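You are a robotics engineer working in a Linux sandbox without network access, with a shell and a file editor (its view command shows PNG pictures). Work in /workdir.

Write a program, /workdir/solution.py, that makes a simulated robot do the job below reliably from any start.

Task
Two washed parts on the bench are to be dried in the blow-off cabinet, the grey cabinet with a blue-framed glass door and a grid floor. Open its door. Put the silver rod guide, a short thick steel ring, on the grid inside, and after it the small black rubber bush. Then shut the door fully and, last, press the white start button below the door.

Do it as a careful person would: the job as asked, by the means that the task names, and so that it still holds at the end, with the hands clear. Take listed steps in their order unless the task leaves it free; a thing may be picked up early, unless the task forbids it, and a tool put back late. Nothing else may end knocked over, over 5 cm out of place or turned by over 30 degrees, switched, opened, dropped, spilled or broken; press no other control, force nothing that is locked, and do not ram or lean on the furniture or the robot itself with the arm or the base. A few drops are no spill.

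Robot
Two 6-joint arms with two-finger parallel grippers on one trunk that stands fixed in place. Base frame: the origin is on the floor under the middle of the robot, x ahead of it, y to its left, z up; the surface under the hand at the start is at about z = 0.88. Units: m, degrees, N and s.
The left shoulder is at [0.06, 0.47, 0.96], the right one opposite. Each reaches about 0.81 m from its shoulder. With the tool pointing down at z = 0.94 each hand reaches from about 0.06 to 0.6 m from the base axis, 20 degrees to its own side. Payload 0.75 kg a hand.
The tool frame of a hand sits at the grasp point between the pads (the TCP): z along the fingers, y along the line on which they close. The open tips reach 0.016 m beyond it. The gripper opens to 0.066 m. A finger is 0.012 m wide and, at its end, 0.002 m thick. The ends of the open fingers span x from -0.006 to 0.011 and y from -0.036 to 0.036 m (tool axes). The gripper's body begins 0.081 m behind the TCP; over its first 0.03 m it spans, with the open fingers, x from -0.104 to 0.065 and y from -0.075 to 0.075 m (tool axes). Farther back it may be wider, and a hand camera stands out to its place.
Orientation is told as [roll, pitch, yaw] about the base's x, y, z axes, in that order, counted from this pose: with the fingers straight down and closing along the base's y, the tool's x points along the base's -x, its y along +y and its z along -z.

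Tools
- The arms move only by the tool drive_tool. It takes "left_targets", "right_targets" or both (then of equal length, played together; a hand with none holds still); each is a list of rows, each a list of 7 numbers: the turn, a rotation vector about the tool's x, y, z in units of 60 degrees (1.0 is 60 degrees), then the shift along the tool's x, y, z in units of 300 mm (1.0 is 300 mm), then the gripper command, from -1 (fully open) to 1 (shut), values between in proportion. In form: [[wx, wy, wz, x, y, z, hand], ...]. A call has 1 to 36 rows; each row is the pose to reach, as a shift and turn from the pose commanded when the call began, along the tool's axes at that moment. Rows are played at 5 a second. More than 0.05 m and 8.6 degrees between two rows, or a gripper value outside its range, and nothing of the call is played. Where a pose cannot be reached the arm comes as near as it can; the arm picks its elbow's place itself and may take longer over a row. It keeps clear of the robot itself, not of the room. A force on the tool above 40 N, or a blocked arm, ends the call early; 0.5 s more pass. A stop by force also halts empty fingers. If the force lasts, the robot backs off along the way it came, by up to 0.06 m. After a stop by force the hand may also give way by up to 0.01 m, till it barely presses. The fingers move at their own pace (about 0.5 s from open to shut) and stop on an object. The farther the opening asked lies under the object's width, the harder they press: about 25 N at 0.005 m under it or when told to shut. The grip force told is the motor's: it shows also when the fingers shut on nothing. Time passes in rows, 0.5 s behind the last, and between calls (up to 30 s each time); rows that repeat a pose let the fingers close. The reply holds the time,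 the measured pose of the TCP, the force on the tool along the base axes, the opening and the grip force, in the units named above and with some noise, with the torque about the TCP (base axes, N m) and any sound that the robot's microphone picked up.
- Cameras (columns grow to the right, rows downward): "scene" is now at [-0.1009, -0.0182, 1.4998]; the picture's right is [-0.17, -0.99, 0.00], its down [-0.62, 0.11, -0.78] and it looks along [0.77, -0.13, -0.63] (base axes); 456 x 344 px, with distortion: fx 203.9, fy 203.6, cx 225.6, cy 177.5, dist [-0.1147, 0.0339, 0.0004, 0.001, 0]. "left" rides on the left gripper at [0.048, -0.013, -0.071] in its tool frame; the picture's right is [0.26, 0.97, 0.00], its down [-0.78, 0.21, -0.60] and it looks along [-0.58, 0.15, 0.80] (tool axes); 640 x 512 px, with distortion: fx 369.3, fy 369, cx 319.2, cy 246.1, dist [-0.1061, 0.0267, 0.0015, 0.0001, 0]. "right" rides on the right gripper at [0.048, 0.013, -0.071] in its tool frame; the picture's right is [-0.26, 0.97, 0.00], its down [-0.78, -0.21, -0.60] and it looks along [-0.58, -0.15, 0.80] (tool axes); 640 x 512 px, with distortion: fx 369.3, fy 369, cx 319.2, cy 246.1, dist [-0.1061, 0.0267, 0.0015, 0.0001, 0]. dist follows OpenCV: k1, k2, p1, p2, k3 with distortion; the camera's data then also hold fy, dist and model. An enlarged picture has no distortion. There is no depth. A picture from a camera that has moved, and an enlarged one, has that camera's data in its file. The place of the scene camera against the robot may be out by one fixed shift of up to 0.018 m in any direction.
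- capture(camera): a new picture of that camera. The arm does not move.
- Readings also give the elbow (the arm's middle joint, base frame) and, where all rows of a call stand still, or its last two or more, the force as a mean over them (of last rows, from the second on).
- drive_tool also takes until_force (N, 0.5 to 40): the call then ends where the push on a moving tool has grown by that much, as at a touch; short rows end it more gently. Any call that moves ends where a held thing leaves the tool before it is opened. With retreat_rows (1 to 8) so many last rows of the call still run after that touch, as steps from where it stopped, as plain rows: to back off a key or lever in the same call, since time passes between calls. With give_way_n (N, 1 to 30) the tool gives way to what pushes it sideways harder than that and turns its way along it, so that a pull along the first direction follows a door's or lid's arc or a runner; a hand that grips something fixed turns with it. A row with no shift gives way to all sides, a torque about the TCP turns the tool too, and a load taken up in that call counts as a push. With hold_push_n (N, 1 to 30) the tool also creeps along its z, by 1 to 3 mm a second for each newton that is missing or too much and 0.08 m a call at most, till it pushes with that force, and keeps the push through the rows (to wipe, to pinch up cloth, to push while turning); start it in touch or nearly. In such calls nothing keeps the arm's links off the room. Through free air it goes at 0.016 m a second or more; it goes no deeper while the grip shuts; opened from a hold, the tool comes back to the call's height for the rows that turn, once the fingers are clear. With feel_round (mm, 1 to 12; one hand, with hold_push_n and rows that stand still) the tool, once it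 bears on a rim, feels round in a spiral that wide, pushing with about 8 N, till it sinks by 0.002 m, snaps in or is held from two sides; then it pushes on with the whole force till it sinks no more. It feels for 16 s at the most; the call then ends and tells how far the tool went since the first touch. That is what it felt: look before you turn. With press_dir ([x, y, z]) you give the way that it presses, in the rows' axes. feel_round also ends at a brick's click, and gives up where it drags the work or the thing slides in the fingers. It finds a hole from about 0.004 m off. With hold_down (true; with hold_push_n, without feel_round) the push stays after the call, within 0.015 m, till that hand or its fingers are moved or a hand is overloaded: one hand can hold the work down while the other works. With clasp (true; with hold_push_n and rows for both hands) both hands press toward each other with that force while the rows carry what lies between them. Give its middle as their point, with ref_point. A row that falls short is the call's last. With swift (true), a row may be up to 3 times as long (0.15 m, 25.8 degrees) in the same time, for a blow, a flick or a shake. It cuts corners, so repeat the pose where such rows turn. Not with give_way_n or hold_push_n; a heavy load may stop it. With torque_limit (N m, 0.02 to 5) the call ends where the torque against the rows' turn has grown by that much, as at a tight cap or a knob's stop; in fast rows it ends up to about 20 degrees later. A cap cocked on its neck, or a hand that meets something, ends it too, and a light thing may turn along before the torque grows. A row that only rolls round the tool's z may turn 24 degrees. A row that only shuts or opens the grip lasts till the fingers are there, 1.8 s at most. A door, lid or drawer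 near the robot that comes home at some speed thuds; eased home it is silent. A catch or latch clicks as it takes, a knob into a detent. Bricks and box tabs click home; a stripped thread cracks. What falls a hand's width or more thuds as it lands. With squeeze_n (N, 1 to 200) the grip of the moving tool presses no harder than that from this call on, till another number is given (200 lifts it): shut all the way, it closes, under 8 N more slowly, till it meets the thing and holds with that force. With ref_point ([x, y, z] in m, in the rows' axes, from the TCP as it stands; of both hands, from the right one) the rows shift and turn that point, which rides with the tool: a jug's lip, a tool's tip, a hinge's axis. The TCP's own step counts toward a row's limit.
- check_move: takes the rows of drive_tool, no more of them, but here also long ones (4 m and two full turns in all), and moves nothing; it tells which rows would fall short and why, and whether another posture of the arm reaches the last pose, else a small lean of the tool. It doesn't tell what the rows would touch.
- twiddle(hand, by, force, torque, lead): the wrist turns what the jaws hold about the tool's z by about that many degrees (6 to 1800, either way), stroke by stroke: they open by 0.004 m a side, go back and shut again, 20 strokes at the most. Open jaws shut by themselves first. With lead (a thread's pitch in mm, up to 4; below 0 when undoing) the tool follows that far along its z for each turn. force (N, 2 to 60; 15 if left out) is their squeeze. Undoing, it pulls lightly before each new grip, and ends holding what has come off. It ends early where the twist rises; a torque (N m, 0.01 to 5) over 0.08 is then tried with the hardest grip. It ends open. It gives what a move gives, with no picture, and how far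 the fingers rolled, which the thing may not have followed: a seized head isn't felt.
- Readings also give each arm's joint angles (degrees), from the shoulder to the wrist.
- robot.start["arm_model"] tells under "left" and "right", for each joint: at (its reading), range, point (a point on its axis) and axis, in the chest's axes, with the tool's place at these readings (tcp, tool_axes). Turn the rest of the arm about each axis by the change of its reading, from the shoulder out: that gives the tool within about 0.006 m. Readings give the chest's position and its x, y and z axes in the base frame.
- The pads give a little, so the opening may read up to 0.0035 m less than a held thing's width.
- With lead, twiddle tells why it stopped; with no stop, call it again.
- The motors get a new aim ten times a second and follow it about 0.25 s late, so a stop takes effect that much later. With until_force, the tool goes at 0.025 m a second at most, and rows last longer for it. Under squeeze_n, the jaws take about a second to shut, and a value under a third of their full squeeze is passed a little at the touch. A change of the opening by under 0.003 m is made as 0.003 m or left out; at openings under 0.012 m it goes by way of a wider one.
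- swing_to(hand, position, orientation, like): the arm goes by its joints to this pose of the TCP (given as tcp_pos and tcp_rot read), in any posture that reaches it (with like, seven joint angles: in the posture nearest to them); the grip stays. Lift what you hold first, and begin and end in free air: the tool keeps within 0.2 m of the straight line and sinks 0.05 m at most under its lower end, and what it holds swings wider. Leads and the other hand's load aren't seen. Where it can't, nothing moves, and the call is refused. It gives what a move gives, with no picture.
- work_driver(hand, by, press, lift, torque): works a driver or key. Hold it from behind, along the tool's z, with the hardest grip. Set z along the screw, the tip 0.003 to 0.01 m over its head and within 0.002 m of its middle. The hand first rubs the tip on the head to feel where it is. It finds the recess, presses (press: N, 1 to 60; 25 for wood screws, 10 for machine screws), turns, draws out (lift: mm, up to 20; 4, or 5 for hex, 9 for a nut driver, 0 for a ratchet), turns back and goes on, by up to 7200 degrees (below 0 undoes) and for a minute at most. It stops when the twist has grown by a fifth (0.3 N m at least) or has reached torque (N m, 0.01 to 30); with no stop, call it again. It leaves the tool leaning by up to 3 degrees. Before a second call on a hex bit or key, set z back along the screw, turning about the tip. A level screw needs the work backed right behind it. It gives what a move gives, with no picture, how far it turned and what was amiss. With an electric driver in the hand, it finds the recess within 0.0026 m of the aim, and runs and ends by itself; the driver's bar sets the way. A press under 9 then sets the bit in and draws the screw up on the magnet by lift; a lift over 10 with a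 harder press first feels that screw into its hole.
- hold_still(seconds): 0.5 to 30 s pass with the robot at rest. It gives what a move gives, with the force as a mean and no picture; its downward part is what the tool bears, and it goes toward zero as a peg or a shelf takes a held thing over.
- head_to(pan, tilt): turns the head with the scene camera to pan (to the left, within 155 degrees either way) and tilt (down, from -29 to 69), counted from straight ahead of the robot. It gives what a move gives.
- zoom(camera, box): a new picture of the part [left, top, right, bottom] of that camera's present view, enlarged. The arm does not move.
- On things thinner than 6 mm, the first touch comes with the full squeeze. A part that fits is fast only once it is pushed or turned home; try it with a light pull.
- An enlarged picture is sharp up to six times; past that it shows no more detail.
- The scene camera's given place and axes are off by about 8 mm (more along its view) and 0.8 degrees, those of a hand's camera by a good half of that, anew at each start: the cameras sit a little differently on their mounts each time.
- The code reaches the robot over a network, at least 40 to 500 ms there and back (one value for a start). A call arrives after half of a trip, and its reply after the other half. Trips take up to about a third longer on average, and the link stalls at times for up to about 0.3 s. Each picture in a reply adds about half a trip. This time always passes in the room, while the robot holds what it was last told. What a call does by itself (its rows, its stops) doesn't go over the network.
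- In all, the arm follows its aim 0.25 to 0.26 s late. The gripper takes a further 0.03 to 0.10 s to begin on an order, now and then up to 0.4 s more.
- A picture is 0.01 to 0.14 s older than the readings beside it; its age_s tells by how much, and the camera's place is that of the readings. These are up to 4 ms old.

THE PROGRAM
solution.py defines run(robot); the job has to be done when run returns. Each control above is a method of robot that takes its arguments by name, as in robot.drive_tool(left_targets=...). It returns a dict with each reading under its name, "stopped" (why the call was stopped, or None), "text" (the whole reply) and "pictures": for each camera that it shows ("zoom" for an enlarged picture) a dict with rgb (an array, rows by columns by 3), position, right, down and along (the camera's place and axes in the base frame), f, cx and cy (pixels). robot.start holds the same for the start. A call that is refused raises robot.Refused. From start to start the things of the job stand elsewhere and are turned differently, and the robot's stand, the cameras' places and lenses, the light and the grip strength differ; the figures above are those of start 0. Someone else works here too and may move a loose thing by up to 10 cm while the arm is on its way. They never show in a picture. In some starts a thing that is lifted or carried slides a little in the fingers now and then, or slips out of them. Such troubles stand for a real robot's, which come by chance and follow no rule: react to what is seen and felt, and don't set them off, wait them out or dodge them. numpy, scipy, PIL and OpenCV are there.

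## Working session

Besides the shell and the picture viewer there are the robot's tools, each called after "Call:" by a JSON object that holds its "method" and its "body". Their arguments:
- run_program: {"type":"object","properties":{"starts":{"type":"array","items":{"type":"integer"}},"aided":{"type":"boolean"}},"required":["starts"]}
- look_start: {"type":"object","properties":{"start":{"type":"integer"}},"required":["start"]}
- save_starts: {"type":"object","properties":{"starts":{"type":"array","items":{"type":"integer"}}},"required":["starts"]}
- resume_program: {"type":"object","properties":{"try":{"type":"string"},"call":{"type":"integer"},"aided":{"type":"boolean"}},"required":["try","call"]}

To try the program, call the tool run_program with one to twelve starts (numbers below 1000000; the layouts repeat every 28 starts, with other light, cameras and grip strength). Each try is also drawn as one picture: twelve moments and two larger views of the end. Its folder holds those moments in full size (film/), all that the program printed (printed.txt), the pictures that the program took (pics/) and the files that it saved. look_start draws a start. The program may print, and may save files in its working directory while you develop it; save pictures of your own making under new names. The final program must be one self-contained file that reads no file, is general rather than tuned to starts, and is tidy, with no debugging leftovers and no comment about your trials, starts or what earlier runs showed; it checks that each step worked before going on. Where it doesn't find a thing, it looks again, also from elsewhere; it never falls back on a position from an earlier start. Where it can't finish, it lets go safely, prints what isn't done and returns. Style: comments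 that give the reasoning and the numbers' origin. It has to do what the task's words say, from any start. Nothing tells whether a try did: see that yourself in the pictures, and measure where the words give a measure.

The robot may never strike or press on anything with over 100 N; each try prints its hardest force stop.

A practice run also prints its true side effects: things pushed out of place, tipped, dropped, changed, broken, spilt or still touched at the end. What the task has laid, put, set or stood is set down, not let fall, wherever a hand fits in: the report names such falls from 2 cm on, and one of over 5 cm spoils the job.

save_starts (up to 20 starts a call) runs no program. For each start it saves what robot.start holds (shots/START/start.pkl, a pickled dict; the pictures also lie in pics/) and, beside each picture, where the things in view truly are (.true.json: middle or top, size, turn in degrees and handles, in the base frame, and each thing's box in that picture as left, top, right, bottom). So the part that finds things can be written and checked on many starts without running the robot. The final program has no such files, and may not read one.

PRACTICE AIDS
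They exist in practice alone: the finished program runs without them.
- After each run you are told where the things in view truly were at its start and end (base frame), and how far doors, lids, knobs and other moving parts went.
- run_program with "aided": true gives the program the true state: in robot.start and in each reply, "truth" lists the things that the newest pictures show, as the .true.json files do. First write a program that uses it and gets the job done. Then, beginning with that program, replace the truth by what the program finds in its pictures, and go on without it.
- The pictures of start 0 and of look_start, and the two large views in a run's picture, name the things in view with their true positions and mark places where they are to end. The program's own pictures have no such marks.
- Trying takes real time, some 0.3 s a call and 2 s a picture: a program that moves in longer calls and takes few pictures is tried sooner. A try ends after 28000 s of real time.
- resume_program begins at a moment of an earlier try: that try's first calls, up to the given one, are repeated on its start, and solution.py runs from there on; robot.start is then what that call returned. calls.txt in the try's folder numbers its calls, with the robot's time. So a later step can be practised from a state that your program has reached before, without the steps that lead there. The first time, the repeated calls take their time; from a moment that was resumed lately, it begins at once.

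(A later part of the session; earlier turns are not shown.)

```bash
cd /workdir/dev; cat p2_vision.py
```

```text
# --------------------------------------------------------------------------------- vision

class View:
    """A picture with its lens and the pose of its camera (x right, y down, z along)."""

    def __init__(self, picture):
        self.rgb = np.asarray(picture["rgb"], np.float32)
        axes = np.column_stack([picture["right"], picture["down"], picture["along"]])
        self.pose = frame(picture["position"], Rotation.from_matrix(axes).as_matrix())
        self.focal = np.array([picture["f"], picture.get("fy", picture["f"])], float)
        self.centre = np.array([picture["cx"], picture["cy"]], float)
        self.distortion = np.array(picture.get("dist", np.zeros(5)), float)
        self.size = np.array(self.rgb.shape[1::-1])
        self.hidden = np.zeros(self.rgb.shape[:2], bool)

    def project(self, points, pose=None):
        pose = self.pose if pose is None else pose
        local = (np.asarray(points, float) - pose[:3, 3]) @ pose[:3, :3]
        # Points behind the camera are thrown far outside the picture.
        x, y = np.moveaxis(np.where(local[..., 2:] > 0.01, local[..., :2], 1.0)
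                           / np.maximum(local[..., 2:], 0.01), -1, 0)
        k1, k2, p1, p2, k3 = self.distortion
        r2 = np.minimum(x * x + y * y, 3.0)
        radial = 1 + r2 * (k1 + r2 * (k2 + r2 * k3))
        return np.stack([x * radial + 2 * p1 * x * y + p2 * (r2 + 2 * x * x),
                         y * radial + 2 * p2 * x * y + p1 * (r2 + 2 * y * y)],
                        -1) * self.focal + self.centre

    def normals(self, points, along, outward, pose=None):
        """Pixels of edge points and the unit normals there that point out of the thing."""
        pixels = self.project(points, pose)
        tangent = self.project(points + 0.001 * along, pose) - pixels
        normal = unit(tangent[..., ::-1] * [1, -1])
        side = ((self.project(points + 0.001 * outward, pose) - pixels) * normal).sum(-1)
        return pixels, normal * np.where(side < 0, -1, 1)[..., None]

    def pixels_per_metre(self, point):
        return self.focal[0] / max((point - self.pose[:3, 3]) @ self.pose[:3, 2], 0.02)

    def masked(self, image):
        return np.where(self.hidden, np.nan, image)

    def blueness(self):
        """About 0.35 on the blue paint and under 0.12 on grey, however bright the light is."""
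        rgb = cv2.GaussianBlur(self.rgb, (0, 0), 0.8)
        return self.masked((rgb[..., 2] - rgb[..., :2].mean(-1)) / (rgb.sum(-1) + 30))

    def log_brightness(self, blur=1.0):
        return self.masked(np.log(cv2.GaussianBlur(self.rgb.max(-1), (0, 0), blur) + 15))


def sample(image, pixels):
    """The image's values at these pixels; NaN outside it."""
    return map_coordinates(image, [pixels[..., 1], pixels[..., 0]], order=1, cval=np.nan)


def contrast(image, pixels, normals, gap):
    """How much the image falls from `gap` pixels inside each edge point to as far outside."""
    return np.nan_to_num(sample(image, pixels - gap * normals)
                         - sample(image, pixels + gap * normals))


def fit_edges(image, outline, start, spread, reaches, least_step):
    """Adjust the parameters of outline(x) -> (pixels, normals) till it lies on the image's edges.

    `spread` tells how far each parameter may be from zero, `reaches` how many pixels to search
    in each round. Returns the parameters and which points found an edge within 1.5 pixels.
    """
    x, spread = np.array(start, float), np.array(spread, float)
    for reach in reaches:
        pixels, normals = outline(x)
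        offsets = np.arange(-reach, reach + 0.1, 0.25)
        steps = contrast(image, pixels[:, None] + offsets[:, None] * normals[:, None],
                         normals[:, None], 1.5)
        # Of two like edges the nearer one is the likelier.
        best = (steps * (1 - 0.5 * (offsets / (reach + 1)) ** 2)).argmax(1)
        found = steps[np.arange(len(best)), best] > least_step
        edges = pixels + offsets[best, None] * normals

        def misses(x):
            return ((outline(x)[0] - edges) * normals).sum(1)

        # Far out, misses count little, so that strays cannot pull the fit away.
        scale = max(1.0, reach / 5)

        def residuals(x):
            miss = misses(x)[found] / scale
            return np.r_[miss / (1 + miss ** 2) ** 0.3, x / spread]

        x = least_squares(residuals, x, x_scale=spread, max_nfev=12).x
    return x, found & (np.abs(misses(x)) < 1.5)


def plate_edges(corners, front, back, spacing):
    """Points round a plate's face, its thickness, and the directions along and out of it.

    The corners (y, z) run so that the plate lies on their left; round a hole they run backward.
    """
    corners = np.array([[front, y, z] for y, z in corners])
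    rows = []
    for corner, side in zip(corners, np.roll(corners, -1, 0) - corners):
        count = max(1, round(np.linalg.norm(side) / spacing))
        rows += [(corner + (k + 0.5) / count * side, [back - front, 0, 0], unit(side),
                  np.cross(unit(side), [1, 0, 0])) for k in range(count)]
    return np.array(rows).transpose(1, 0, 2)


def rectangle(y, z):
    return [(y[0], z[0]), (y[1], z[0]), (y[1], z[1]), (y[0], z[1])]


def circle(radius, count):
    angles = np.linspace(0, 2 * np.pi, count, endpoint=False)
    return radius * np.column_stack([np.cos(angles), np.sin(angles)])


DOOR_EDGES = np.hstack([plate_edges(rectangle(*DOOR[1:]), *DOOR[0], 0.012),
                        plate_edges(rectangle(*WINDOW)[::-1], *DOOR[0], 0.012)])
PANEL_EDGES = np.hstack([plate_edges(PANEL, -0.003, -0.003, 0.007)] + [
    plate_edges(middle + circle(0.015, 16)[::-1], -0.006, -0.006, 0.007) for middle in BEZELS])


def blue_outline(view, plates, camera=None):
    """Borders of blue plates, given as (edges, frame), as (pixels, normals) in the view."""
    points, depth, along, outward = np.concatenate(
        [edges @ pose[:3, :3].T + np.eye(4)[0, :, None, None] * pose[:3, 3]
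         for edges, pose in plates], 1)
    front, normals = view.normals(points, along, outward, camera)
    back = view.project(points + depth, camera)
    # A plate is blue on its sides too, so the border is its front or its back edge,
    # whichever stands out farther.
    return np.where((((back - front) * normals).sum(1) > 0)[:, None], back, front), normals


def cabinet_outline(view, cabinet, angle, camera=None):
    return blue_outline(view, [(DOOR_EDGES, swung(cabinet, angle)), (PANEL_EDGES, cabinet)],
                        camera)


def blue_support(blue, outline, gap):
    """Share of an outline that has blue inside and none outside (a step of 0.15 counts fully)."""
    return np.clip(contrast(blue, *outline, gap) / 0.15, -1, 1).mean()


def search_cabinet(view):
    """Rough pose of the shut cabinet anywhere within the arms' reach, and its support."""
    blue = view.blueness()
    poses = [frame([x, y, 0], turn("z", yaw))
             for x in np.arange(0.30, 0.70, 0.02) for y in np.arange(-0.2, 0.5, 0.015)
             for yaw in (-16, -8, 0, 8, 16)]
    # Frame bars are 45 mm wide; looking 15 mm to each side bridges the grid's steps.
    scores = [blue_support(blue, blue_outline(view, [(DOOR_EDGES[:, ::4], pose)]),
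                           0.015 * view.pixels_per_metre(apply(pose, HANDLE))) for pose in poses]
    return poses[np.argmax(scores)], max(scores)


def fit_cabinet(view, cabinet):
    """Fit the shut cabinet. Returns its pose, the camera's true pose and the share that fits.

    The cabinet stands level on a bench of known height, so what the picture says against that
    is put down to the camera's height and lean.
    """
    def unpack(x):
        return nudged(cabinet, np.r_[x[:2], 0, 0, 0, x[2]]), \
            nudged(view.pose, np.r_[0, 0, x[3:], 0])

    def outline(x):
        pose, camera = unpack(x)
        return cabinet_outline(view, pose, 0, camera)

    reach = 0.025 * view.pixels_per_metre(apply(cabinet, HANDLE))
    x, fits = fit_edges(view.blueness(), outline, np.zeros(6), [0.05, 0.05, 8, 0.015, 1, 1],
                        (reach, reach, reach / 2, reach / 4, 2, 2), 0.07)
    return *unpack(x), fits.mean()


def fit_door(view, cabinet, angles):
    """Which of these angles the door stands at, refined, and the share of its outline that fits."""
    blue = view.blueness()
    gap = max(2.0, 0.006 * view.pixels_per_metre(apply(cabinet, HANDLE)))
    rough = max(angles, key=lambda angle: blue_support(
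        blue, blue_outline(view, [(DOOR_EDGES, swung(cabinet, angle))]), gap))
    # The camera's pose may yield a little; the fixed panel and the hinge side hold it in place.
    x, fits = fit_edges(
        blue, lambda x: cabinet_outline(view, cabinet, rough + x[0], nudged(view.pose, x[1:])),
        np.zeros(7), [5, 0.002, 0.002, 0.002, 0.15, 0.15, 0.15], (2 * gap, gap, 2, 2), 0.07)
    return rough + x[0], fits[:DOOR_EDGES.shape[1]].mean()


def best_shift(image, pixels, normals, reach, step, gap):
    """Score and shift (in pixels) at which an outline has the most contrast across it."""
    shifts = np.mgrid[-reach:reach + 1:step, -reach:reach + 1:step].reshape(2, -1).T
    scores = np.clip(contrast(image, pixels + shifts[:, None], normals, gap), -1, 1).sum(1)
    return scores.max(), shifts[scores.argmax()]


def fit_camera(view, cabinet, angle, angle_spread):
    """True pose of a hand camera and the door's angle from the blue edges.

    Also returns how many of the outline's points fit, and how many are in the picture.
    """
    def outline(x):
        return cabinet_outline(view, cabinet, angle + x[6], nudged(view.pose, x[:6]))

    # The hand may be 6 degrees off, which is 40 pixels: too far for edges to find each other.
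    # So the outline is first slid over the picture, at several ranges.
    blue = view.blueness()
    tries = []
    for depth in (-0.02, -0.01, 0, 0.01, 0.02):
        ahead = depth * view.pose[:3, 2]
        pixels, normals = outline(np.r_[ahead, 0, 0, 0, 0])
        near = np.all((pixels > -64) & (pixels < view.size + 64), 1)
        score, shift = best_shift(blue / 0.15, pixels[near], normals[near], 64, 4, 6)
        right, down = np.degrees(shift / view.focal)
        tries.append((score, (*ahead, *view.pose[:3, :3] @ [down, -right, 0], 0)))
    fitted = [fit_edges(blue, outline, start, [0.012] * 3 + [3] * 3 + [angle_spread],
                        (24, 16, 10, 6, 3, 3), 0.06) for _, start in sorted(tries)[-3:]]
    x, fits = max(fitted, key=lambda fit: fit[1].sum())
    in_view = np.isfinite(sample(blue, outline(x)[0])).sum()
    return nudged(view.pose, x[:6]), angle + x[6], int(fits.sum()), in_view


def fit_mount(view):
    """True pose of a hand camera in its tool frame, from the outline of the open fingers.

    view.pose is the nominal pose in the tool frame. Also returns the share that fits.
    """
    points, along, outward = [], [], []
    for corners in (FINGER, FINGER * [1, -1, 1]):
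        for a, b, count, out in zip(corners, corners[1:], (14, 6, 14),
                                    ([1, 0, 0], [0, 0, 1], [-1, 0, 0])):
            points += [a + share * (b - a) for share in np.linspace(0.15, 0.85, count)]
            along += [unit(b - a)] * count
            outward += [out] * count
    edges = np.array(points), np.array(along), np.array(outward)

    def outline(x):
        return view.normals(*edges, nudged(view.pose, x))

    # The mount is up to 12 mm off each way; try them all roughly before fitting.
    darkness = -view.log_brightness()
    tries = []
    for depth in np.arange(-0.012, 0.0121, 0.003):
        ahead = depth * view.pose[:3, 2]
        score, shift = best_shift(darkness, *outline(np.r_[ahead, 0, 0, 0]), 60, 3, 4)
        aside = view.pose[:3, :2] @ shift / view.pixels_per_metre(TIP - ahead)
        tries.append((score, tuple(ahead - aside)))
    x, fits = fit_edges(darkness, outline, [*max(tries)[1], 0, 0, 0],
                        [0.003] * 3 + [0.35] * 3, (8, 5, 3), 0.2)
    return nudged(view.pose, x), fits.mean()


class Part:
    """A round part with a brass-lined bore, given by its profile [(radius, height), ...]."""

    def __init__(self, name, profile, bore, tip_height, shades, handicap):
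        self.name, self.profile, self.bore = name, np.array(profile), bore
        self.tip_height = tip_height    # where the fingertips hold it, above its foot
        self.shades = shades            # least and most of its brightness over its floor's
        self.handicap = handicap        # taken off its score when it is matched as fallen
        self.radius, self.height = self.profile.max(0)

    def standing(self, spot):
        """Its frame (origin in its middle, z along its axis) when it stands upright on a spot."""
        return frame(spot + [0, 0, self.height / 2])

    def points(self):
        """Points round its rims, in its own frame."""
        return np.array([[x, y, z - self.height / 2] for radius, z in self.profile[[0, 1, -2, -1]]
                         for x, y in circle(radius, 8)])

    def fallen(self, spot):
        """Its frames upside down and on its side, where it leans on the rims of its two ends."""
        (r0, z0), (r1, z1) = self.profile[1], self.profile[-2]
        lean = np.arctan2(r0 - r1, z1 - z0)
        middle = r0 * np.cos(lean) - (self.height / 2 - z0) * np.sin(lean)
        return [self.standing(spot) @ frame(axes=turn("x", 180))] + [
            frame(spot + [0, 0, middle], turn("yz", 90 + np.degrees(lean), yaw))
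            for yaw in range(0, 360, 15)]

    def grasp(self, pose, tilt, yaw):
        """Tool pose that holds it at this pose; a fallen one is held 9 mm above the floor."""
        height = self.tip_height if pose[2, 2] > 0.9 else 0.009
        # The fingertips go 4 mm past its axis, so that this crosses the middle of the pads.
        tip = spot_under(pose) + [0, 0, height] + 0.004 * turn("z", yaw)[:, 0]
        return tip_pose(tip, tilt, yaw)

    def edges(self, eye):
        """Its edges as seen from `eye`, in its own frame: points, tangents, outward directions."""
        eye = eye + [0, 0, self.height / 2]
        bearing = np.arctan2(eye[1], eye[0])
        angles = bearing + np.radians(np.arange(0, 360, 12))
        radial = np.column_stack([np.cos(angles), np.sin(angles), 0 * angles])
        up = np.array([0.0, 0.0, 1.0])
        rims = [*self.profile, *itertools.product(self.bore, (0, self.height))]
        rows = [(radius * out + z * up, np.cross(up, out), out)
                for radius, z in rims for out in radial]
        for (radius, bottom), (_, top) in zip(self.profile, self.profile[1:]):
            graze = np.arccos(min(1.0, radius / max(np.hypot(*eye[:2]), 1e-6)))
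            for angle in (bearing - graze, bearing + graze):
                out = np.array([np.cos(angle), np.sin(angle), 0])
                rows += [(radius * out + z * up, up, out)
                         for z in np.arange(bottom + 0.002, top - 0.002, 0.002)]
        points, along, outward = np.array(rows).transpose(1, 0, 2)
        # An edge is hidden where the sight line to it passes through the part.
        steps = np.arange(0.0005, 0.04, 0.001)[:, None]
        sight = points[:, None] + steps * unit(eye - points)[:, None]
        girth = np.interp(sight[..., 2], self.profile[:, 1], self.profile[:, 0], 0, 0)
        seen = (np.hypot(sight[..., 0], sight[..., 1]) > girth - 1e-4).all(1)
        return points[seen] - [0, 0, self.height / 2], along[seen], outward[seen]

    def edges_at(self, pose, view):
        points, along, outward = self.edges(apply(np.linalg.inv(pose), view.pose[:3, 3]))
        return apply(pose, points), along @ pose[:3, :3].T, outward @ pose[:3, :3].T


# Profiles fitted to close-ups. The guide is held by its boss, the fingertips 5 mm clear of its
# flange; the bush is held low on its waist, so that its upper lip lies over the pads.
# Black rubber has about a third of its floor's brightness, steel more than half. So any outline
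# on a black patch tells much, while among the many outlines of a fallen guide one fits by chance.
GUIDE = Part("rod guide", [(0.0205, 0), (0.0205, 0.0077), (0.0195, 0.0087), (0.0144, 0.0087),
                           (0.0144, 0.021), (0.0134, 0.022)], bore=(0.0061, 0.0074),
             tip_height=0.0135, shades=(0.46, np.inf), handicap=0.15)
BUSH = Part("rubber bush", [(0.0148, 0), (0.016, 0.003), (0.0144, 0.006), (0.0144, 0.024),
                            (0.016, 0.027), (0.0148, 0.030)], bore=(0.0047, 0.008),
            tip_height=0.011, shades=(0, 0.52), handicap=0.0)


def edge_field(view, point):
    """Edge direction at each pixel as (cos 2a, sin 2a), weighted from 0 (none) to 1 (clear).

    Polished steel mirrors the bench, so its edges are faint and of either sign: only their
    direction is used, and anything well above the picture's grain counts as an edge.
    """
    blur = max(0.8, 0.0005 * view.pixels_per_metre(point))     # half a millimetre at the point
    smooth = cv2.GaussianBlur(view.rgb, (0, 0), blur)
    gx, gy = cv2.Sobel(smooth, -1, 1, 0) / 8, cv2.Sobel(smooth, -1, 0, 1) / 8
    power = (gx * gx + gy * gy).sum(-1)
    floor = max(12 * np.percentile(power, 30), (2.0 / blur) ** 2)
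    return [view.masked(cv2.GaussianBlur(term.sum(-1) / (power + floor), (0, 0), 0.6 * blur))
            for term in (gx * gx - gy * gy, 2 * gx * gy)]


def edge_support(field, view, edges, slides):
    """How well the field follows these edges (1 at best), for each of these shifts of them."""
    nx, ny = view.normals(*edges)[1].T
    wanted = np.column_stack([nx * nx - ny * ny, 2 * nx * ny])
    # With the outline's prevailing direction taken out, plain stripes like the grid's score low.
    bias = wanted.mean(0)
    weights = (wanted - bias) / (1 - bias @ bias) / len(wanted)
    scores = []
    for batch in np.array_split(slides, len(slides) // 2000 + 1):
        pixels = view.project(edges[0] + batch[:, None])
        scores.append(sum(np.nan_to_num(sample(field[k], pixels)) @ weights[:, k] for k in (0, 1)))
    return np.concatenate(scores)


def shade(view, brightness, middles):
    """Brightness of a part's body over that of its surroundings, for each of these places."""
    ring = circle(1, 12) @ view.pose[:3, :2].T
    inner, outer = (np.median(np.nan_to_num(
        sample(brightness, view.project(middles[:, None] + radius * ring)), nan=4.5), 1)
        for radius in (0.011, 0.028))
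    return np.exp(inner - outer)


def search_part(view, part, spot, room, fallen):
    """Score and pose of the best match within 0.15 m of `spot` on the level floor there."""
    field, brightness = edge_field(view, spot), view.log_brightness()
    margin = 0.04 * view.pixels_per_metre(spot)
    # The part looks alike within a 60 mm tile, so one outline is slid over each tile.
    slides = np.mgrid[-0.03:0.03:0.0015, -0.03:0.03:0.0015, 0:1].reshape(3, -1).T
    best = (0.0, None)
    for tile in spot + np.mgrid[-0.12:0.13:0.06, -0.12:0.13:0.06, 0:1].reshape(3, -1).T:
        pixel = view.project(tile)
        if np.any(pixel < -margin) or np.any(pixel > view.size + margin):
            continue
        # Only places count that have the part's shade, a floor under them and nothing in the way.
        middles = tile + slides + [0, 0, part.height / 2]
        shades = shade(view, brightness, middles)
        likely = slides[(part.shades[0] < shades) & (shades < part.shades[1])
                        & (np.abs(room.distances(middles) - 0.014) < 0.006)]
        if not len(likely):
            continue
        for pose in part.fallen(tile) if fallen else [part.standing(tile)]:
            scores = edge_support(field, view, part.edges_at(pose, view), likely)
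            if scores.max() > best[0]:
                best = (scores.max(), shifted(pose, likely[scores.argmax()]))
    return best[0] - fallen * part.handicap, best[1]


def track_part(view, part, pose, reach):
    """Score and pose of the best match within `reach` of `pose` in any direction.

    Along the sight line only the part's size tells where it is, so the steps are longer there.
    """
    field = edge_field(view, pose[:3, 3])
    along = unit(pose[:3, 3] - view.pose[:3, 3])
    right = unit(np.cross(view.pose[:3, 1], along))
    axes = np.array([right, np.cross(along, right), 2.5 * along])
    for radius, step in ((reach, reach / 25), (0.004, 0.0004)):
        count = int(radius / step)
        slides = step * (np.indices([2 * count + 1] * 3).reshape(3, -1).T - count) @ axes
        slides = slides[np.linalg.norm(slides, axis=1) <= radius]
        scores = edge_support(field, view, part.edges_at(pose, view), slides)
        pose = shifted(pose, slides[scores.argmax()])
    return scores.max(), pose
```

```bash
cd /workdir/dev; cat p3_arm.py
```

```text
# ------------------------------------------------------------------------------- the arms

def shell(x, y, z, step=0.0125):
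    """Points over the faces of a box."""
    axes = [np.linspace(a, b, int(np.ceil((b - a) / step)) + 1) for a, b in (x, y, z)]
    points = np.array(list(itertools.product(*axes)))
    return points[((points == points.min(0)) | (points == points.max(0))).any(1)]


def finger_points(opening):
    """Edges of the two fingers, which grow from 10 x 2 mm at the tip to 65 x 42 mm at the root."""
    return np.array([[x, side * (opening / 2 + y), TIP[2] - back]
                     for back in np.linspace(0, 0.097, 9) for side in (-1, 1)
                     for x in (-0.0025 - 0.33 * back, 0.0077 + 0.24 * back)
                     for y in (0, 0.002 + 0.41 * back)])


# The gripper's body with its rails, the camera on its +x side and the bracket on its -x side.
HAND_POINTS = np.vstack([shell((-0.035, 0.045), (-0.075, 0.075), (-0.111, -0.081), 0.02),
                         shell((0.04, 0.065), (0.0, 0.026), (-0.09, -0.066), 0.02),
                         shell((-0.104, -0.04), (-0.025, 0.025), (-0.135, -0.088), 0.02)])
LINK_RADIUS = 0.04                  # half the thickness of upper arm and forearm
HEAD_POST = np.array([-0.21, 0.0])  # the axis that the scene camera circles as the head pans


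class Room:
    """What the arms must keep clear of, as boxes (frame, x, y and z ranges).

    The machines beside the cabinet are given in its frame, as generous boxes. The floor that
    the hand is working on is left out by sinking it 30 mm.
    """

    def __init__(self, cabinet, angle, parts=(), floor=None):
        base, door = np.eye(4), swung(cabinet, angle)
        bench, grid = (z - 0.03 * (z == floor) for z in (BENCH_Z, GRID_Z))
        boxes = [
            (cabinet, (BENCH_EDGE_X, 0.6), (-1.5, 0.06), (0.8, bench)),
            (cabinet, (0, 0.34), DOOR[1], (0.8, grid)),                     # plinth and grid
            (cabinet, (-0.013, 0), (-0.27, -0.15), (0.9, 0.93)),            # buttons
            (cabinet, (0.015, 0.34), (-0.418, -0.398), DOOR[2]),            # side walls
            (cabinet, (0.015, 0.34), (-0.018, 0.002), DOOR[2]),
            (cabinet, (0.015, 0.34), DOOR[1], (1.30, 1.32)),                # roof
            (cabinet, (0.14, 0.34), DOOR[1], (1.25, 1.30)),                 # nozzle bar
            (door, *DOOR),
            (door, (-0.044, 0), (-0.402, -0.39), (1.105, 1.22)),            # handle
            (cabinet, (-0.005, 0.5), (-1.3, -0.565), (0.8, 1.6)),           # drill, to the right
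            (cabinet, (-0.046, 0), (-0.602, -0.584), (1.18, 1.35)),         # its handle
            (cabinet, (-0.014, 0), (-0.87, -0.745), (0.9, 0.93)),           # its buttons
            (cabinet, (-0.11, 0.5), (0.12, 1.2), (0.0, 0.95)),              # salt spray chamber
            (cabinet, (0.05, 0.5), (0.12, 0.45), (0.9, 1.08)),              # glassware on it
            (base, (-0.25, 0.16), (-0.62, 0.62), (0, 0.835)),               # own platform
            (base, HEAD_POST[0] + np.array([-0.03, 0.03]), (-0.03, 0.03), (0.8, 1.6)),
            (base, (-0.27, -0.08), (-0.1, 0.1), (1.45, 1.65))]              # own head
        boxes += [(pose, *np.outer([part.radius, part.radius, part.height / 2], [-1, 1]))
                  for part, pose in parts]
        self.cabinet = cabinet
        self.inverses = np.array([np.linalg.inv(box[0]) for box in boxes])
        self.ranges = np.array([box[1:] for box in boxes], float)

    def distances(self, points):
        """Distance of each point from the nearest box; negative inside one."""
        local = points @ self.inverses[:, :3, :3].transpose(0, 2, 1) + self.inverses[:, None, :3, 3]
        out = np.maximum(self.ranges[:, None, :, 0] - local, local - self.ranges[:, None, :, 1])
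        return (np.linalg.norm(np.maximum(out, 0), axis=2) + np.minimum(out.max(2), 0)).min(0)


class Arm:
    """One arm. Poses given to it are true poses; `error` nudges a read pose onto the true one."""

    def __init__(self, robot, side):
        self.robot, self.side = robot, side
        model = robot.start["arm_model"][side]
        points = np.array(model["point"])
        self.shoulder = points[1] + robot.start["chest position"]
        upper, fore, hand = points[3] - points[1], points[5] - points[3], model["tcp"] - points[5]
        self.upper, self.fore, self.hand = np.linalg.norm([upper, fore, hand], axis=1)
        # The shoulder reads zero with the upper arm this many degrees above level.
        self.upright = np.degrees(np.arcsin(upper[2] / self.upper)) + model["at"][1]
        self.limits = np.array(model["range"])[[0, 1, 3, 4, 5, 6]]      # the third joint is fixed
        self.error, self.clicks, self.adrift = np.zeros(6), 0, False
        self.take(robot.start)
        self.command, self.wanted_opening = self.read, FULL_OPENING
        self.load = np.zeros((0, 3))    # points of a held part, in tool axes
        self.way = [self.command]       # the motors' aims since the hand last set out

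    def take(self, reply):
        """Note the readings of a reply, any click heard, and whether a row fell short."""
        self.reply = reply
        self.read = frame(reply[f"{self.side}_tcp_pos"], tool_axes(*reply[f"{self.side}_tcp_rot"]))
        self.opening = reply[f"{self.side}_opening"]
        self.clicks += "click" in str(reply.get("heard"))
        self.adrift |= "out of reach" in reply["text"]

    @property
    def pose(self):
        """The true pose that the tool has got to."""
        return nudged(self.read, self.error)

    @property
    def aim(self):
        """The true pose that the motors are asked for."""
        return nudged(self.command, self.error)

    def posture(self, pose):
        """Pan, rise of upper arm and forearm, and the three wrist angles; None if out of reach."""
        pose = nudged(pose, -self.error)
        wrist = backed(pose, self.hand)[:3, 3] - self.shoulder
        span = np.linalg.norm(wrist)
        if not 0.1 < span < self.upper + self.fore:
            return None
        rise = np.arcsin(wrist[2] / span)
        at_shoulder, at_wrist = (np.arccos((a * a + span * span - b * b) / (2 * a * span))
                                 for a, b in ((self.upper, self.fore), (self.fore, self.upper)))
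        pan, upper, fore = np.degrees([np.arctan2(wrist[1], wrist[0]), rise + at_shoulder,
                                       rise - at_wrist])
        m = turn("ZY", pan, -fore).T @ pose[:3, [2, 1, 0]] * [1, 1, -1]
        return np.r_[pan, upper, fore, np.degrees([np.arctan2(m[1, 0], -m[2, 0]),
                     np.arccos(np.clip(m[0, 0], -1, 1)), np.arctan2(m[0, 1], m[0, 2])])]

    def links(self, posture):
        """Elbow, wrist and true tool pose at this posture."""
        pan, upper, fore = posture[:3]
        forearm = turn("ZY", pan, -fore)
        elbow = self.shoulder + self.upper * turn("ZY", pan, -upper)[:, 0]
        wrist = elbow + self.fore * forearm[:, 0]
        axes = (forearm @ turn("XYX", *posture[3:]) * [1, 1, -1])[:, ::-1]
        return elbow, wrist, nudged(frame(wrist + self.hand * axes[:, 2], axes), self.error)

    def ease(self, posture):
        """Degrees to spare before a joint's end or a posture in which the arm steers badly."""
        if posture is None:
            return -90.0
        pan, upper, fore, roll, bend, twist = posture
        joints = np.array([pan, self.upright - upper, 90 - self.upright + upper - fore,
                           roll, bend, twist])
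        off_axis = np.hypot(*(self.links(posture)[1] - self.shoulder)[:2])
        # Small moves need wide swings with the wrist or the elbow straight, with the wrist rolled
        # over, and near the pan axis.
        return min((joints - self.limits[:, 0]).min(), (self.limits[:, 1] - joints).min(),
                   bend, (upper - fore - 15) / 1.5, 125 - abs(roll), 300 * (off_axis - 0.05))

    def clearance(self, room, posture, opening=None):
        """Least distance of the arm, its hand and its load from the room and from itself."""
        elbow, wrist, pose = self.links(posture)
        fingers = finger_points(self.opening if opening is None else opening)
        hand = apply(pose, np.vstack([HAND_POINTS, fingers, self.load]))
        links = np.vstack([np.linspace(elbow, wrist, 12) + self.error[:3],
                           np.linspace(wrist + self.error[:3], backed(pose, 0.14)[:3, 3], 4)])
        own = np.vstack([np.linspace(self.shoulder - [0, 0, 0.12], self.shoulder, 5),
                         np.linspace(self.shoulder, elbow, 8)]) + self.error[:3]
        radii = np.r_[[0.065] * 5, [LINK_RADIUS] * 8]
        return min(room.distances(hand).min(), room.distances(links).min() - LINK_RADIUS,
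                   (np.linalg.norm(hand[:, None] - own, axis=2) - radii).min())

    def comfort(self, room, poses, opening):
        """The worst of these poses: 1 stands for 25 mm of clearance and 18 degrees of ease."""
        postures = [self.posture(pose) for pose in poses]
        ease = min(map(self.ease, postures)) / 18
        if ease <= 0:
            return ease - 1
        return min(ease, *(self.clearance(room, q, opening) / 0.025 for q in postures))

    def play(self, poses):
        """Send these true poses as rows. Returns why the arm was stopped, or None."""
        grip = float(np.clip(1 - 2 * self.wanted_opening / FULL_OPENING, -1, 1))
        aims = [nudged(pose, -self.error) for pose in poses]
        for first in range(0, len(aims), 36):
            batch = aims[first:first + 36]
            steps = [np.linalg.inv(self.command) @ aim for aim in batch]
            rows = [np.r_[rotvec_of(step[:3, :3]) / 60, step[:3, 3] / 0.3, grip].tolist()
                    for step in steps]
            self.take(self.robot.drive_tool(**{f"{self.side}_targets": rows}))
            self.way += batch
            if self.reply["stopped"]:
                self.command, self.adrift = self.read, True
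                return self.reply["stopped"]
            self.command = batch[-1]
        return None

    def regain_aim(self):
        """Set the motors' aim anew, in free air: a stop or a short row shifts it a centimetre."""
        if self.adrift:
            angles = Rotation.from_matrix(self.command[:3, :3] @ tool_axes(0, 0, 0))
            self.take(self.robot.swing_to(
                hand=self.side, position=self.command[:3, 3].tolist(),
                orientation=angles.as_euler("xyz", degrees=True).tolist(),
                like=list(self.reply[f"{self.side}_joint angles"])))
            self.adrift = False

    def move(self, *poses, speed=0.12, rest=1):
        """Go along straight lines through these poses and rest there for `rest` rows.

        Rows are played at 5 a second, and turn by 6 of the 8.6 degrees that are allowed.
        """
        rows = [self.aim]
        for pose in poses:
            start = rows[-1]
            step = difference(pose, start)
            count = int(np.ceil(max(5 * np.linalg.norm(step[:3]) / speed,
                                    np.linalg.norm(step[3:]) / 6, 1)))
            rows += [nudged(start, step * (k + 1) / count) for k in range(count)]
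        return self.play(rows[1:] + rows[-1:] * rest)

    def settle(self, pose, tolerance=0.002):
        """Move to the pose and make up for what friction leaves the arm short of it."""
        stopped = self.move(pose, speed=0.06)
        for _ in range(3):
            miss = pose[:3, 3] - self.pose[:3, 3]
            if stopped or np.linalg.norm(miss) < tolerance:
                break
            # Friction holds the arm back by 12 mm at most; more would only press on something.
            lead = self.aim[:3, 3] + miss - pose[:3, 3]
            lead *= min(1.0, 0.012 / np.linalg.norm(lead))
            stopped = self.move(shifted(pose, lead), speed=0.06)
        return stopped

    def grip(self, opening):
        """Stand still while the fingers move, which takes them about 0.6 s."""
        self.wanted_opening = opening
        self.play([self.aim] * 3)

    def sweep(self, postures):
        """Postures along straight lines in joint space, at most 30 mm and 6 degrees apart."""
        path = [postures[0]]
        for a, b in zip(postures, postures[1:]):
            probes = [self.links(q)[2] for q in np.linspace(a, b, 7)]
            steps = np.array([difference(*pair) for pair in zip(probes[1:], probes)])
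            count = max(6 * np.linalg.norm(steps[:, :3], axis=1).max() / 0.03,
                        np.linalg.norm(steps[:, 3:], axis=1).max(), np.abs(b - a).max() / 8, 1)
            path += list(np.linspace(a, b, int(np.ceil(count)) + 1)[1:])
        return path

    def plan(self, room, goal, margin=0.025):
        """Shortest of a set of detours to the goal that keeps the margin, or else the widest."""
        start = self.aim
        ends = [self.posture(start), self.posture(goal)]
        if ends[0] is None or ends[1] is None:
            raise Failed(f"the {self.side} hand cannot reach {goal[:3, 3].round(3)}")
        # A way that starts or ends close to something cannot keep more than that.
        margin = min(margin, *(self.clearance(room, end) - 0.002 for end in ends))

        def detours(pose, end, other):
            # Back off from this end, or take on the other end's shape before swinging round.
            vias = [self.posture(shifted(backed(pose, back), room.cabinet[:3, :3] @ [-out, 0, up]))
                    for back, out, up in itertools.product((0, 0.07), (0, 0.05, 0.1),
                                                           (-0.06, 0, 0.06, 0.13))]
            vias += [np.r_[pan, other[1:]] for pan in np.linspace(end[0], other[0], 4)[:3]]
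            return [(via, self.links(via)[2][:3, 3]) for via in vias
                    if self.ease(via) > 5 and self.clearance(room, via) >= margin]

        def length(pair):
            corners = [start[:3, 3], pair[0][1], pair[1][1], goal[:3, 3]]
            return np.linalg.norm(np.diff(corners, axis=0), axis=1).sum()

        def width(path, floor):
            least = np.inf
            for posture in path[len(path) // 2:] + path[:len(path) // 2]:
                least = min(least, self.clearance(room, posture))
                if least < floor:
                    break
            return least

        best = self.sweep(ends)
        widest = width(best, -np.inf)
        if widest < margin:
            pairs = itertools.product(detours(start, *ends), detours(goal, *ends[::-1]))
            for (leave, _), (arrive, _) in sorted(pairs, key=length):
                path = self.sweep([ends[0], leave, arrive, ends[1]])
                clear = width(path, widest)
                if clear > widest:
                    best, widest = path, clear
                if widest >= margin:
                    break
        # The boxes are generous, so a few millimetres will do where there is no wider way.
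        if widest < min(margin, 0.008) - 0.002:
            raise Failed(f"no clear way for the {self.side} hand to {goal[:3, 3].round(3)}")
        return [self.links(posture)[2] for posture in best[1:]]

    def travel(self, room, goal):
        """Go to the goal through free air."""
        path, self.way = self.plan(room, goal), [self.command]
        stopped = self.play(path + [goal])
        if stopped:
            raise Failed(f"the {self.side} arm was {stopped.split(';')[0]}")

    def retrace(self, room):
        """Go back the way the hand came, by 40 mm at least and until it is clear of the room."""
        way = [nudged(aim, self.error) for aim in self.way]
        apart = np.array([np.linalg.norm(pose[:3, 3] - self.pose[:3, 3]) for pose in way])
        here = np.flatnonzero(apart < apart.min() + 0.005)[0]
        clear = next((k for k in range(here, 0, -1) if apart[k] > 0.04
                      and self.comfort(room, [way[k]], self.opening) > 0.8), 0)
        self.move(*way[clear:here + 1][::-1], speed=0.06)
        self.way = self.way[:clear + 1]
```

```bash
cd /workdir/dev; sed -n 1,300p p4_job.py
```

```text
# -------------------------------------------------------------------------------- the job

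AJAR = 42           # the handle is pulled this far; beyond it the wrist would near the head's post
WIDE_OPEN = 92      # square to the cabinet, well short of the hinge's stop at 110
NEARLY_SHUT = 28    # from here on the right hand reaches the door's outer face
# A part's own outline scores 0.5 to 0.75 (see edge_support), chance matches about 0.2.
SEEN, SURE = 0.3, 0.45
LOOK_FROM = (0.075, 0.035, 0.0)     # distances short of a grasp at which the hand takes aim
PICK_OPENING = 0.054    # 11 mm a side round the bush, narrow enough to pass the other part
CARRY_HEIGHT = 0.035    # over the grid; the outstretched arm sags by up to 25 mm


def choose(options, enough=1.0):
    """The first of these (merit, ...) tuples that is good enough, or else the best of them."""
    best = None
    for option in options:
        if best is None or option[0] > best[0]:
            best = option
        if option[0] >= enough:
            break
    return best


class Job:
    """The steps of the job. Places count as true where the scene camera puts them."""

    def __init__(self, robot):
        self.robot = robot
        self.right, self.left = Arm(robot, "right"), Arm(robot, "left")
        self.left_home = self.left.aim
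        self.cabinet, self.angle = None, 0.0    # the cabinet's frame and its door's angle
        self.places = {}                        # where each part was last seen
        self.doubted = np.zeros(3)              # the last place that the head had to confirm
        self.tilt, self.taken_at = None, None   # the tool's tilt and pose at the last grasp
        self.head_fix, self.head_lift = np.eye(3), np.zeros(3)  # scene camera's turn and shift
        self.mount, self.mount_share = None, 0.0    # right camera in its tool frame, and its fit

    # -- looking

    def glance(self, point, width):
        """Turn the head to a point and return an enlarged picture that spans `width` there."""
        start = self.robot.start["pictures"]["scene"]
        offset = point[:2] - HEAD_POST
        ahead = np.linalg.norm(offset) - np.linalg.norm(start["position"][:2] - HEAD_POST)
        below = start["position"][2] - point[2]
        self.robot.head_to(pan=float(np.degrees(np.arctan2(offset[1], offset[0]))),
                           tilt=float(np.clip(np.degrees(np.arctan2(below, ahead)), -25, 68)))
        centre, size = np.array([start["cx"], start["cy"]]), np.array(start["rgb"].shape[1::-1])
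        half = start["f"] * width / 2 / np.hypot(ahead, below) * size / size[0]
        box = np.r_[np.maximum(centre - half, 0), np.minimum(centre + half, size)]
        reply = self.robot.zoom(camera="scene", box=[int(edge) for edge in box])
        view = View(reply["pictures"]["zoom"])
        view.pose = frame(view.pose[:3, 3] + self.head_lift, view.pose[:3, :3] @ self.head_fix)
        return view

    def hand_view(self):
        """Picture of the right hand's camera at its true pose, fingers and load blanked out."""
        arm = self.right
        view = View(self.robot.capture(camera="right")["pictures"]["right"])
        # Against a dark background the fingers fit badly, so later pictures get their turn.
        if self.mount_share < 0.93 and arm.opening > FULL_OPENING - 0.001:
            self.calibrate_mount(view)
        view.pose = arm.pose @ self.mount
        fingers = finger_points(arm.opening)
        fingers = fingers[fingers[:, 2] > -0.05]
        hidden = np.zeros(view.hidden.shape, np.uint8)
        for points in (fingers[fingers[:, 1] <= 0], fingers[fingers[:, 1] >= 0], arm.load):
            if len(points):
                pixels = view.project(points, self.mount)
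                cv2.fillConvexPoly(hidden, cv2.convexHull(pixels.astype(np.int32)), 1)
        view.hidden = cv2.dilate(hidden, np.ones((9, 9))) > 0
        return view

    def calibrate_mount(self, view):
        """Keep the best fit of the hand camera's mount; till one is good, its nominal pose."""
        view.pose = np.linalg.inv(self.right.read) @ view.pose
        mount, share = fit_mount(view)
        if share >= self.mount_share:
            self.mount, self.mount_share = mount if share > 0.7 else view.pose, share

    def sight_cabinet(self, angle_spread=0.01):
        """Learn the right hand's error from its view of the cabinet. False if too little fits."""
        arm, view = self.right, self.hand_view()
        # Only the sideways error carries over from posture to posture, as it is mostly the
        # cabinet's. Where the picture leaves the rest open, the readings are the best guess.
        view.pose = nudged(arm.read, arm.error * [1, 1, 0, 0, 0, 0]) @ self.mount
        camera, angle, fitting, in_view = fit_camera(view, self.cabinet, self.angle, angle_spread)
        error = difference(camera @ np.linalg.inv(self.mount), arm.read)
        # The stated errors of scene camera and arm add up to less than 60 mm and 10 degrees.
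        if (fitting < max(30, 0.5 * in_view) or np.linalg.norm(error[:3]) > 0.06
                or np.linalg.norm(error[3:]) > 10):
            return False
        arm.error, self.angle = error, angle
        return True

    def find_cabinet(self):
        """Find the shut cabinet, turning the head about if it is not in the first picture."""
        def views():
            yield View(self.robot.start["pictures"]["scene"])
            for pan, tilt in ((0, 38), (-25, 35), (25, 35), (0, 25)):
                self.robot.head_to(pan=pan, tilt=tilt)
                yield View(self.robot.capture(camera="scene")["pictures"]["scene"])

        for rough, support in map(search_cabinet, views()):
            if support > 0.6:
                close = self.glance(apply(rough, [0, -0.208, 1.1]), 0.75)
                cabinet, camera, share = fit_cabinet(close, rough)
                if share > 0.6:
                    break
        else:
            raise Failed("the cabinet with the blue door is not in sight")
        self.cabinet = cabinet
        self.head_lift = camera[:3, 3] - close.pose[:3, 3]
        self.head_fix = close.pose[:3, :3].T @ camera[:3, :3]
        self.calibrate_mount(View(self.robot.start["pictures"]["right"]))
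        # The right hand may rest close to the drill's guard, so it first draws straight back.
        self.right.move(shifted(self.right.aim, -0.06 * cabinet[:3, 0]))

    def see_door(self, expected):
        """Measure the door's angle, looking first where it is expected."""
        for guess, width in ((expected, 0.8), (45, 1.2), (0, 0.8), (90, 1.2)):
            view = self.glance(apply(swung(self.cabinet, guess), [0, -0.21, 1.13]), width)
            angle, share = fit_door(view, self.cabinet, np.arange(0, 111, 1.0))
            # An arm may hide much of the door, but a wrong angle fits the hinge side at most.
            if share > 0.3:
                self.angle = angle
                return
        raise Failed("the door's outline cannot be made out")

    # -- moving about

    def room(self, without=None, floor=None):
        return Room(self.cabinet, self.angle,
                    [item for item in self.places.items() if item[0] is not without], floor)

    def local(self, pose):
        """Where the pose's origin lies in the cabinet's frame."""
        return apply(np.linalg.inv(self.cabinet), pose[:3, 3])

    def trail(self):
        """How far the right hand is held back from its aim on its way toward the cabinet.

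        The soft arm trails by 4 mm at most in free air and by 1 mm more for each 3 N of push,
        which makes this a steadier gauge than the force reading.
        """
        return self.local(self.right.aim)[0] - self.local(self.right.pose)[0]

    def at_cabinet(self, tip, tilt, yaw):
        """Like tip_pose, in the cabinet's frame."""
        return self.cabinet @ tip_pose(tip, tilt, yaw)

    def at_door(self, angle, tip, tilt, yaw):
        """Like at_cabinet, but the tip (not the yaw) is given in the frame of the opened door."""
        return self.at_cabinet(turn("z", -angle) @ tip, tilt, yaw)

    def park(self, height=1.08):
        """Put the right hand where it hides neither the bench nor the cabinet from the head."""
        goal = tip_pose([self.cabinet[0, 3] - 0.16, self.right.shoulder[1], height], 20, 0)
        if np.linalg.norm(difference(goal, self.right.aim)[:3]) > 0.005:
            self.right.travel(self.room(), goal)
            self.right.regain_aim()

    def back_off(self, arm):
        """Come away from whatever the hand is at, letting go of all but a part."""
        if arm.wanted_opening == 0 and arm.opening > 0.003 and not self.holding():
            arm.grip(min(arm.opening + 0.018, FULL_OPENING))
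        arm.retrace(self.room())

    # -- the door; the tilts and yaws here keep every joint off its ends over the whole swing

    def pull_handle(self):
        """Take the handle's bar between the pads and pull the door ajar."""
        arm = self.right

        def on_handle(angle):
            # The bar lies 14 mm behind the fingertips. The hand keeps its heading while the
            # round bar turns between the pads, as the wrist could not follow the door round.
            yaw = 20 - 0.25 * angle
            tip = turn("z", -angle) @ HANDLE + 0.014 * turn("z", yaw)[:, 0]
            return self.at_cabinet(tip, 62, yaw)

        if self.angle < 8:
            # Close to the handle the camera sees only a corner of the door, which tells the range
            # badly. From farther back and lower down it sees the panel too.
            arm.wanted_opening = FULL_OPENING
            for tip in ([-0.17, -0.33, 1.07], [-0.15, -0.38, 1.13]):
                arm.travel(self.room(), self.at_cabinet(tip, 53, 21))
                if self.sight_cabinet():
                    break
            else:
                raise Failed("the hand's camera cannot make out the cabinet")
        arm.wanted_opening = 0.045      # 16 mm to spare beside the bar and before the door
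        arm.travel(self.room(), backed(on_handle(self.angle), 0.07))
        if not arm.settle(on_handle(self.angle), 0.004):
            arm.grip(0)
        if 0.006 < arm.opening < 0.018:     # the 12 mm bar is between the pads
            # Slowly for the first 6 degrees, in which the catch lets go.
            arm.move(*map(on_handle, np.linspace(self.angle, self.angle + 6, 4)[1:]), speed=0.03)
            arm.move(*map(on_handle, np.linspace(self.angle + 6, AJAR, 10)[1:]), speed=0.08)
        arm.grip(0.036)
        arm.move(backed(arm.aim, 0.07), speed=0.08)
        self.see_door(AJAR)

    def push_open(self):
        """Reach round the door's free edge and push its frame from the inside."""
        arm = self.right

        def behind(angle, gap):
            # The fingertips bear on the frame's upright, not on the glass.
            return self.at_door(angle, [DOOR[0][1] + gap, -0.388, 1.16], 62, 75 + angle / 10)

        arm.grip(0)
        if self.angle < AJAR + 10:
            # Coming from the handle, the hand passes 70 mm beside the edge. That is nearly above
            # its shoulder, so it leans whichever way keeps the wrist off the pan axis.
            vias = (self.at_door(self.angle, [-0.02, -0.49, 1.16], tilt, yaw)
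                    for tilt, yaw in ((55, 50), (45, 30), (45, 70), (45, 10)))
            _, via = choose((arm.comfort(self.room(), [via], 0), via) for via in vias)
            arm.travel(self.room(), via)
        arm.travel(self.room(), behind(self.angle, 0.045))
        arm.move(*(behind(angle, 0) for angle in np.linspace(self.angle, WIDE_OPEN - 5, 12)),
                 speed=0.07, rest=0)
        arm.move(behind(WIDE_OPEN, 0), speed=0.03)      # slowly, so that the door does not run on
        arm.move(behind(WIDE_OPEN, 0.07))
        self.angle = WIDE_OPEN
        self.park()
        self.see_door(WIDE_OPEN)

    def open_door(self):
        for _ in range(6):
            if self.angle > WIDE_OPEN - 10:
                return
            if self.angle < AJAR - 6:       # the gap is still too narrow for the hand
                self.pull_handle()
            else:
                self.push_open()
        raise Failed(f"the door stays at {self.angle:.0f} degrees")

    def swing_back(self):
        """Push the open door back by its lower rail with the left hand, which is outside it."""
        arm = self.left

        def outside(angle, gap):
            return self.at_door(angle, [-gap, -0.26, 1.033], 57, -angle - 15)

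        # It goes as far as it reaches with ease, but leaves the catch to the right hand.
        end = next((angle for angle in range(12, NEARLY_SHUT, 2)
                    if arm.ease(arm.posture(outside(angle, 0))) > 20), NEARLY_SHUT)
        arm.grip(0)
        arm.travel(self.room(), outside(self.angle, 0.05))
        arm.move(*(outside(angle, 0) for angle in np.linspace(self.angle, end + 6, 14)),
                 speed=0.05, rest=0)
        arm.move(outside(end, 0), speed=0.02)
        arm.move(outside(end, 0.06))
        self.angle = end
        arm.travel(self.room(), self.left_home)
        self.see_door(end)

    def press_home(self):
        """Ease the door shut at its top corner, the tool nearly level and so at its stiffest."""
        arm = self.right

        def outside(angle, gap):
            return self.at_door(angle, [-gap, -0.38, 1.285], 80, 5)

        arm.grip(0)
        arm.travel(self.room(), outside(self.angle, 0.05))
        clicks = arm.clicks
        arm.move(*(outside(angle, 0) for angle in np.linspace(self.angle, min(self.angle, 6), 6)),
                 speed=0.04, rest=0)
        arm.move(outside(0, 0.02), speed=0.02, rest=0)
        # Trailing by 5.5 mm is a light touch on a door that has latched with a click;
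        # 13 mm is the 25 N that a stiff catch may need.
        for gap in np.arange(0.012, -0.04, -0.004):
            stopped = arm.move(outside(0, gap), speed=0.02)
            if stopped or self.trail() > (0.0055 if arm.clicks > clicks else 0.013):
                break
        arm.move(outside(0, 0.08))
        self.angle = 0
        self.park()
        self.see_door(0)

    def shut_door(self):
        for _ in range(5):
            if self.angle > NEARLY_SHUT + 12:
                self.swing_back()
            else:
                self.press_home()
                # The angle is seen to 0.3 degrees, and the catch draws the door in from 3.
                if self.angle < 0.8:
                    return
        raise Failed(f"the door stays open by {self.angle:.1f} degrees")

    # -- the parts

    def find_part(self, part):
        """Look where the part was last seen, then all over the bench and the grid."""
        spots = [apply(self.cabinet, [-0.07, y, BENCH_Z]) for y in (-0.5, -0.29, -0.08, -0.71)]
        spots += [apply(self.cabinet, [0.12, y, GRID_Z]) for y in (-0.29, -0.12)]
        last = self.places.pop(part, None)
```

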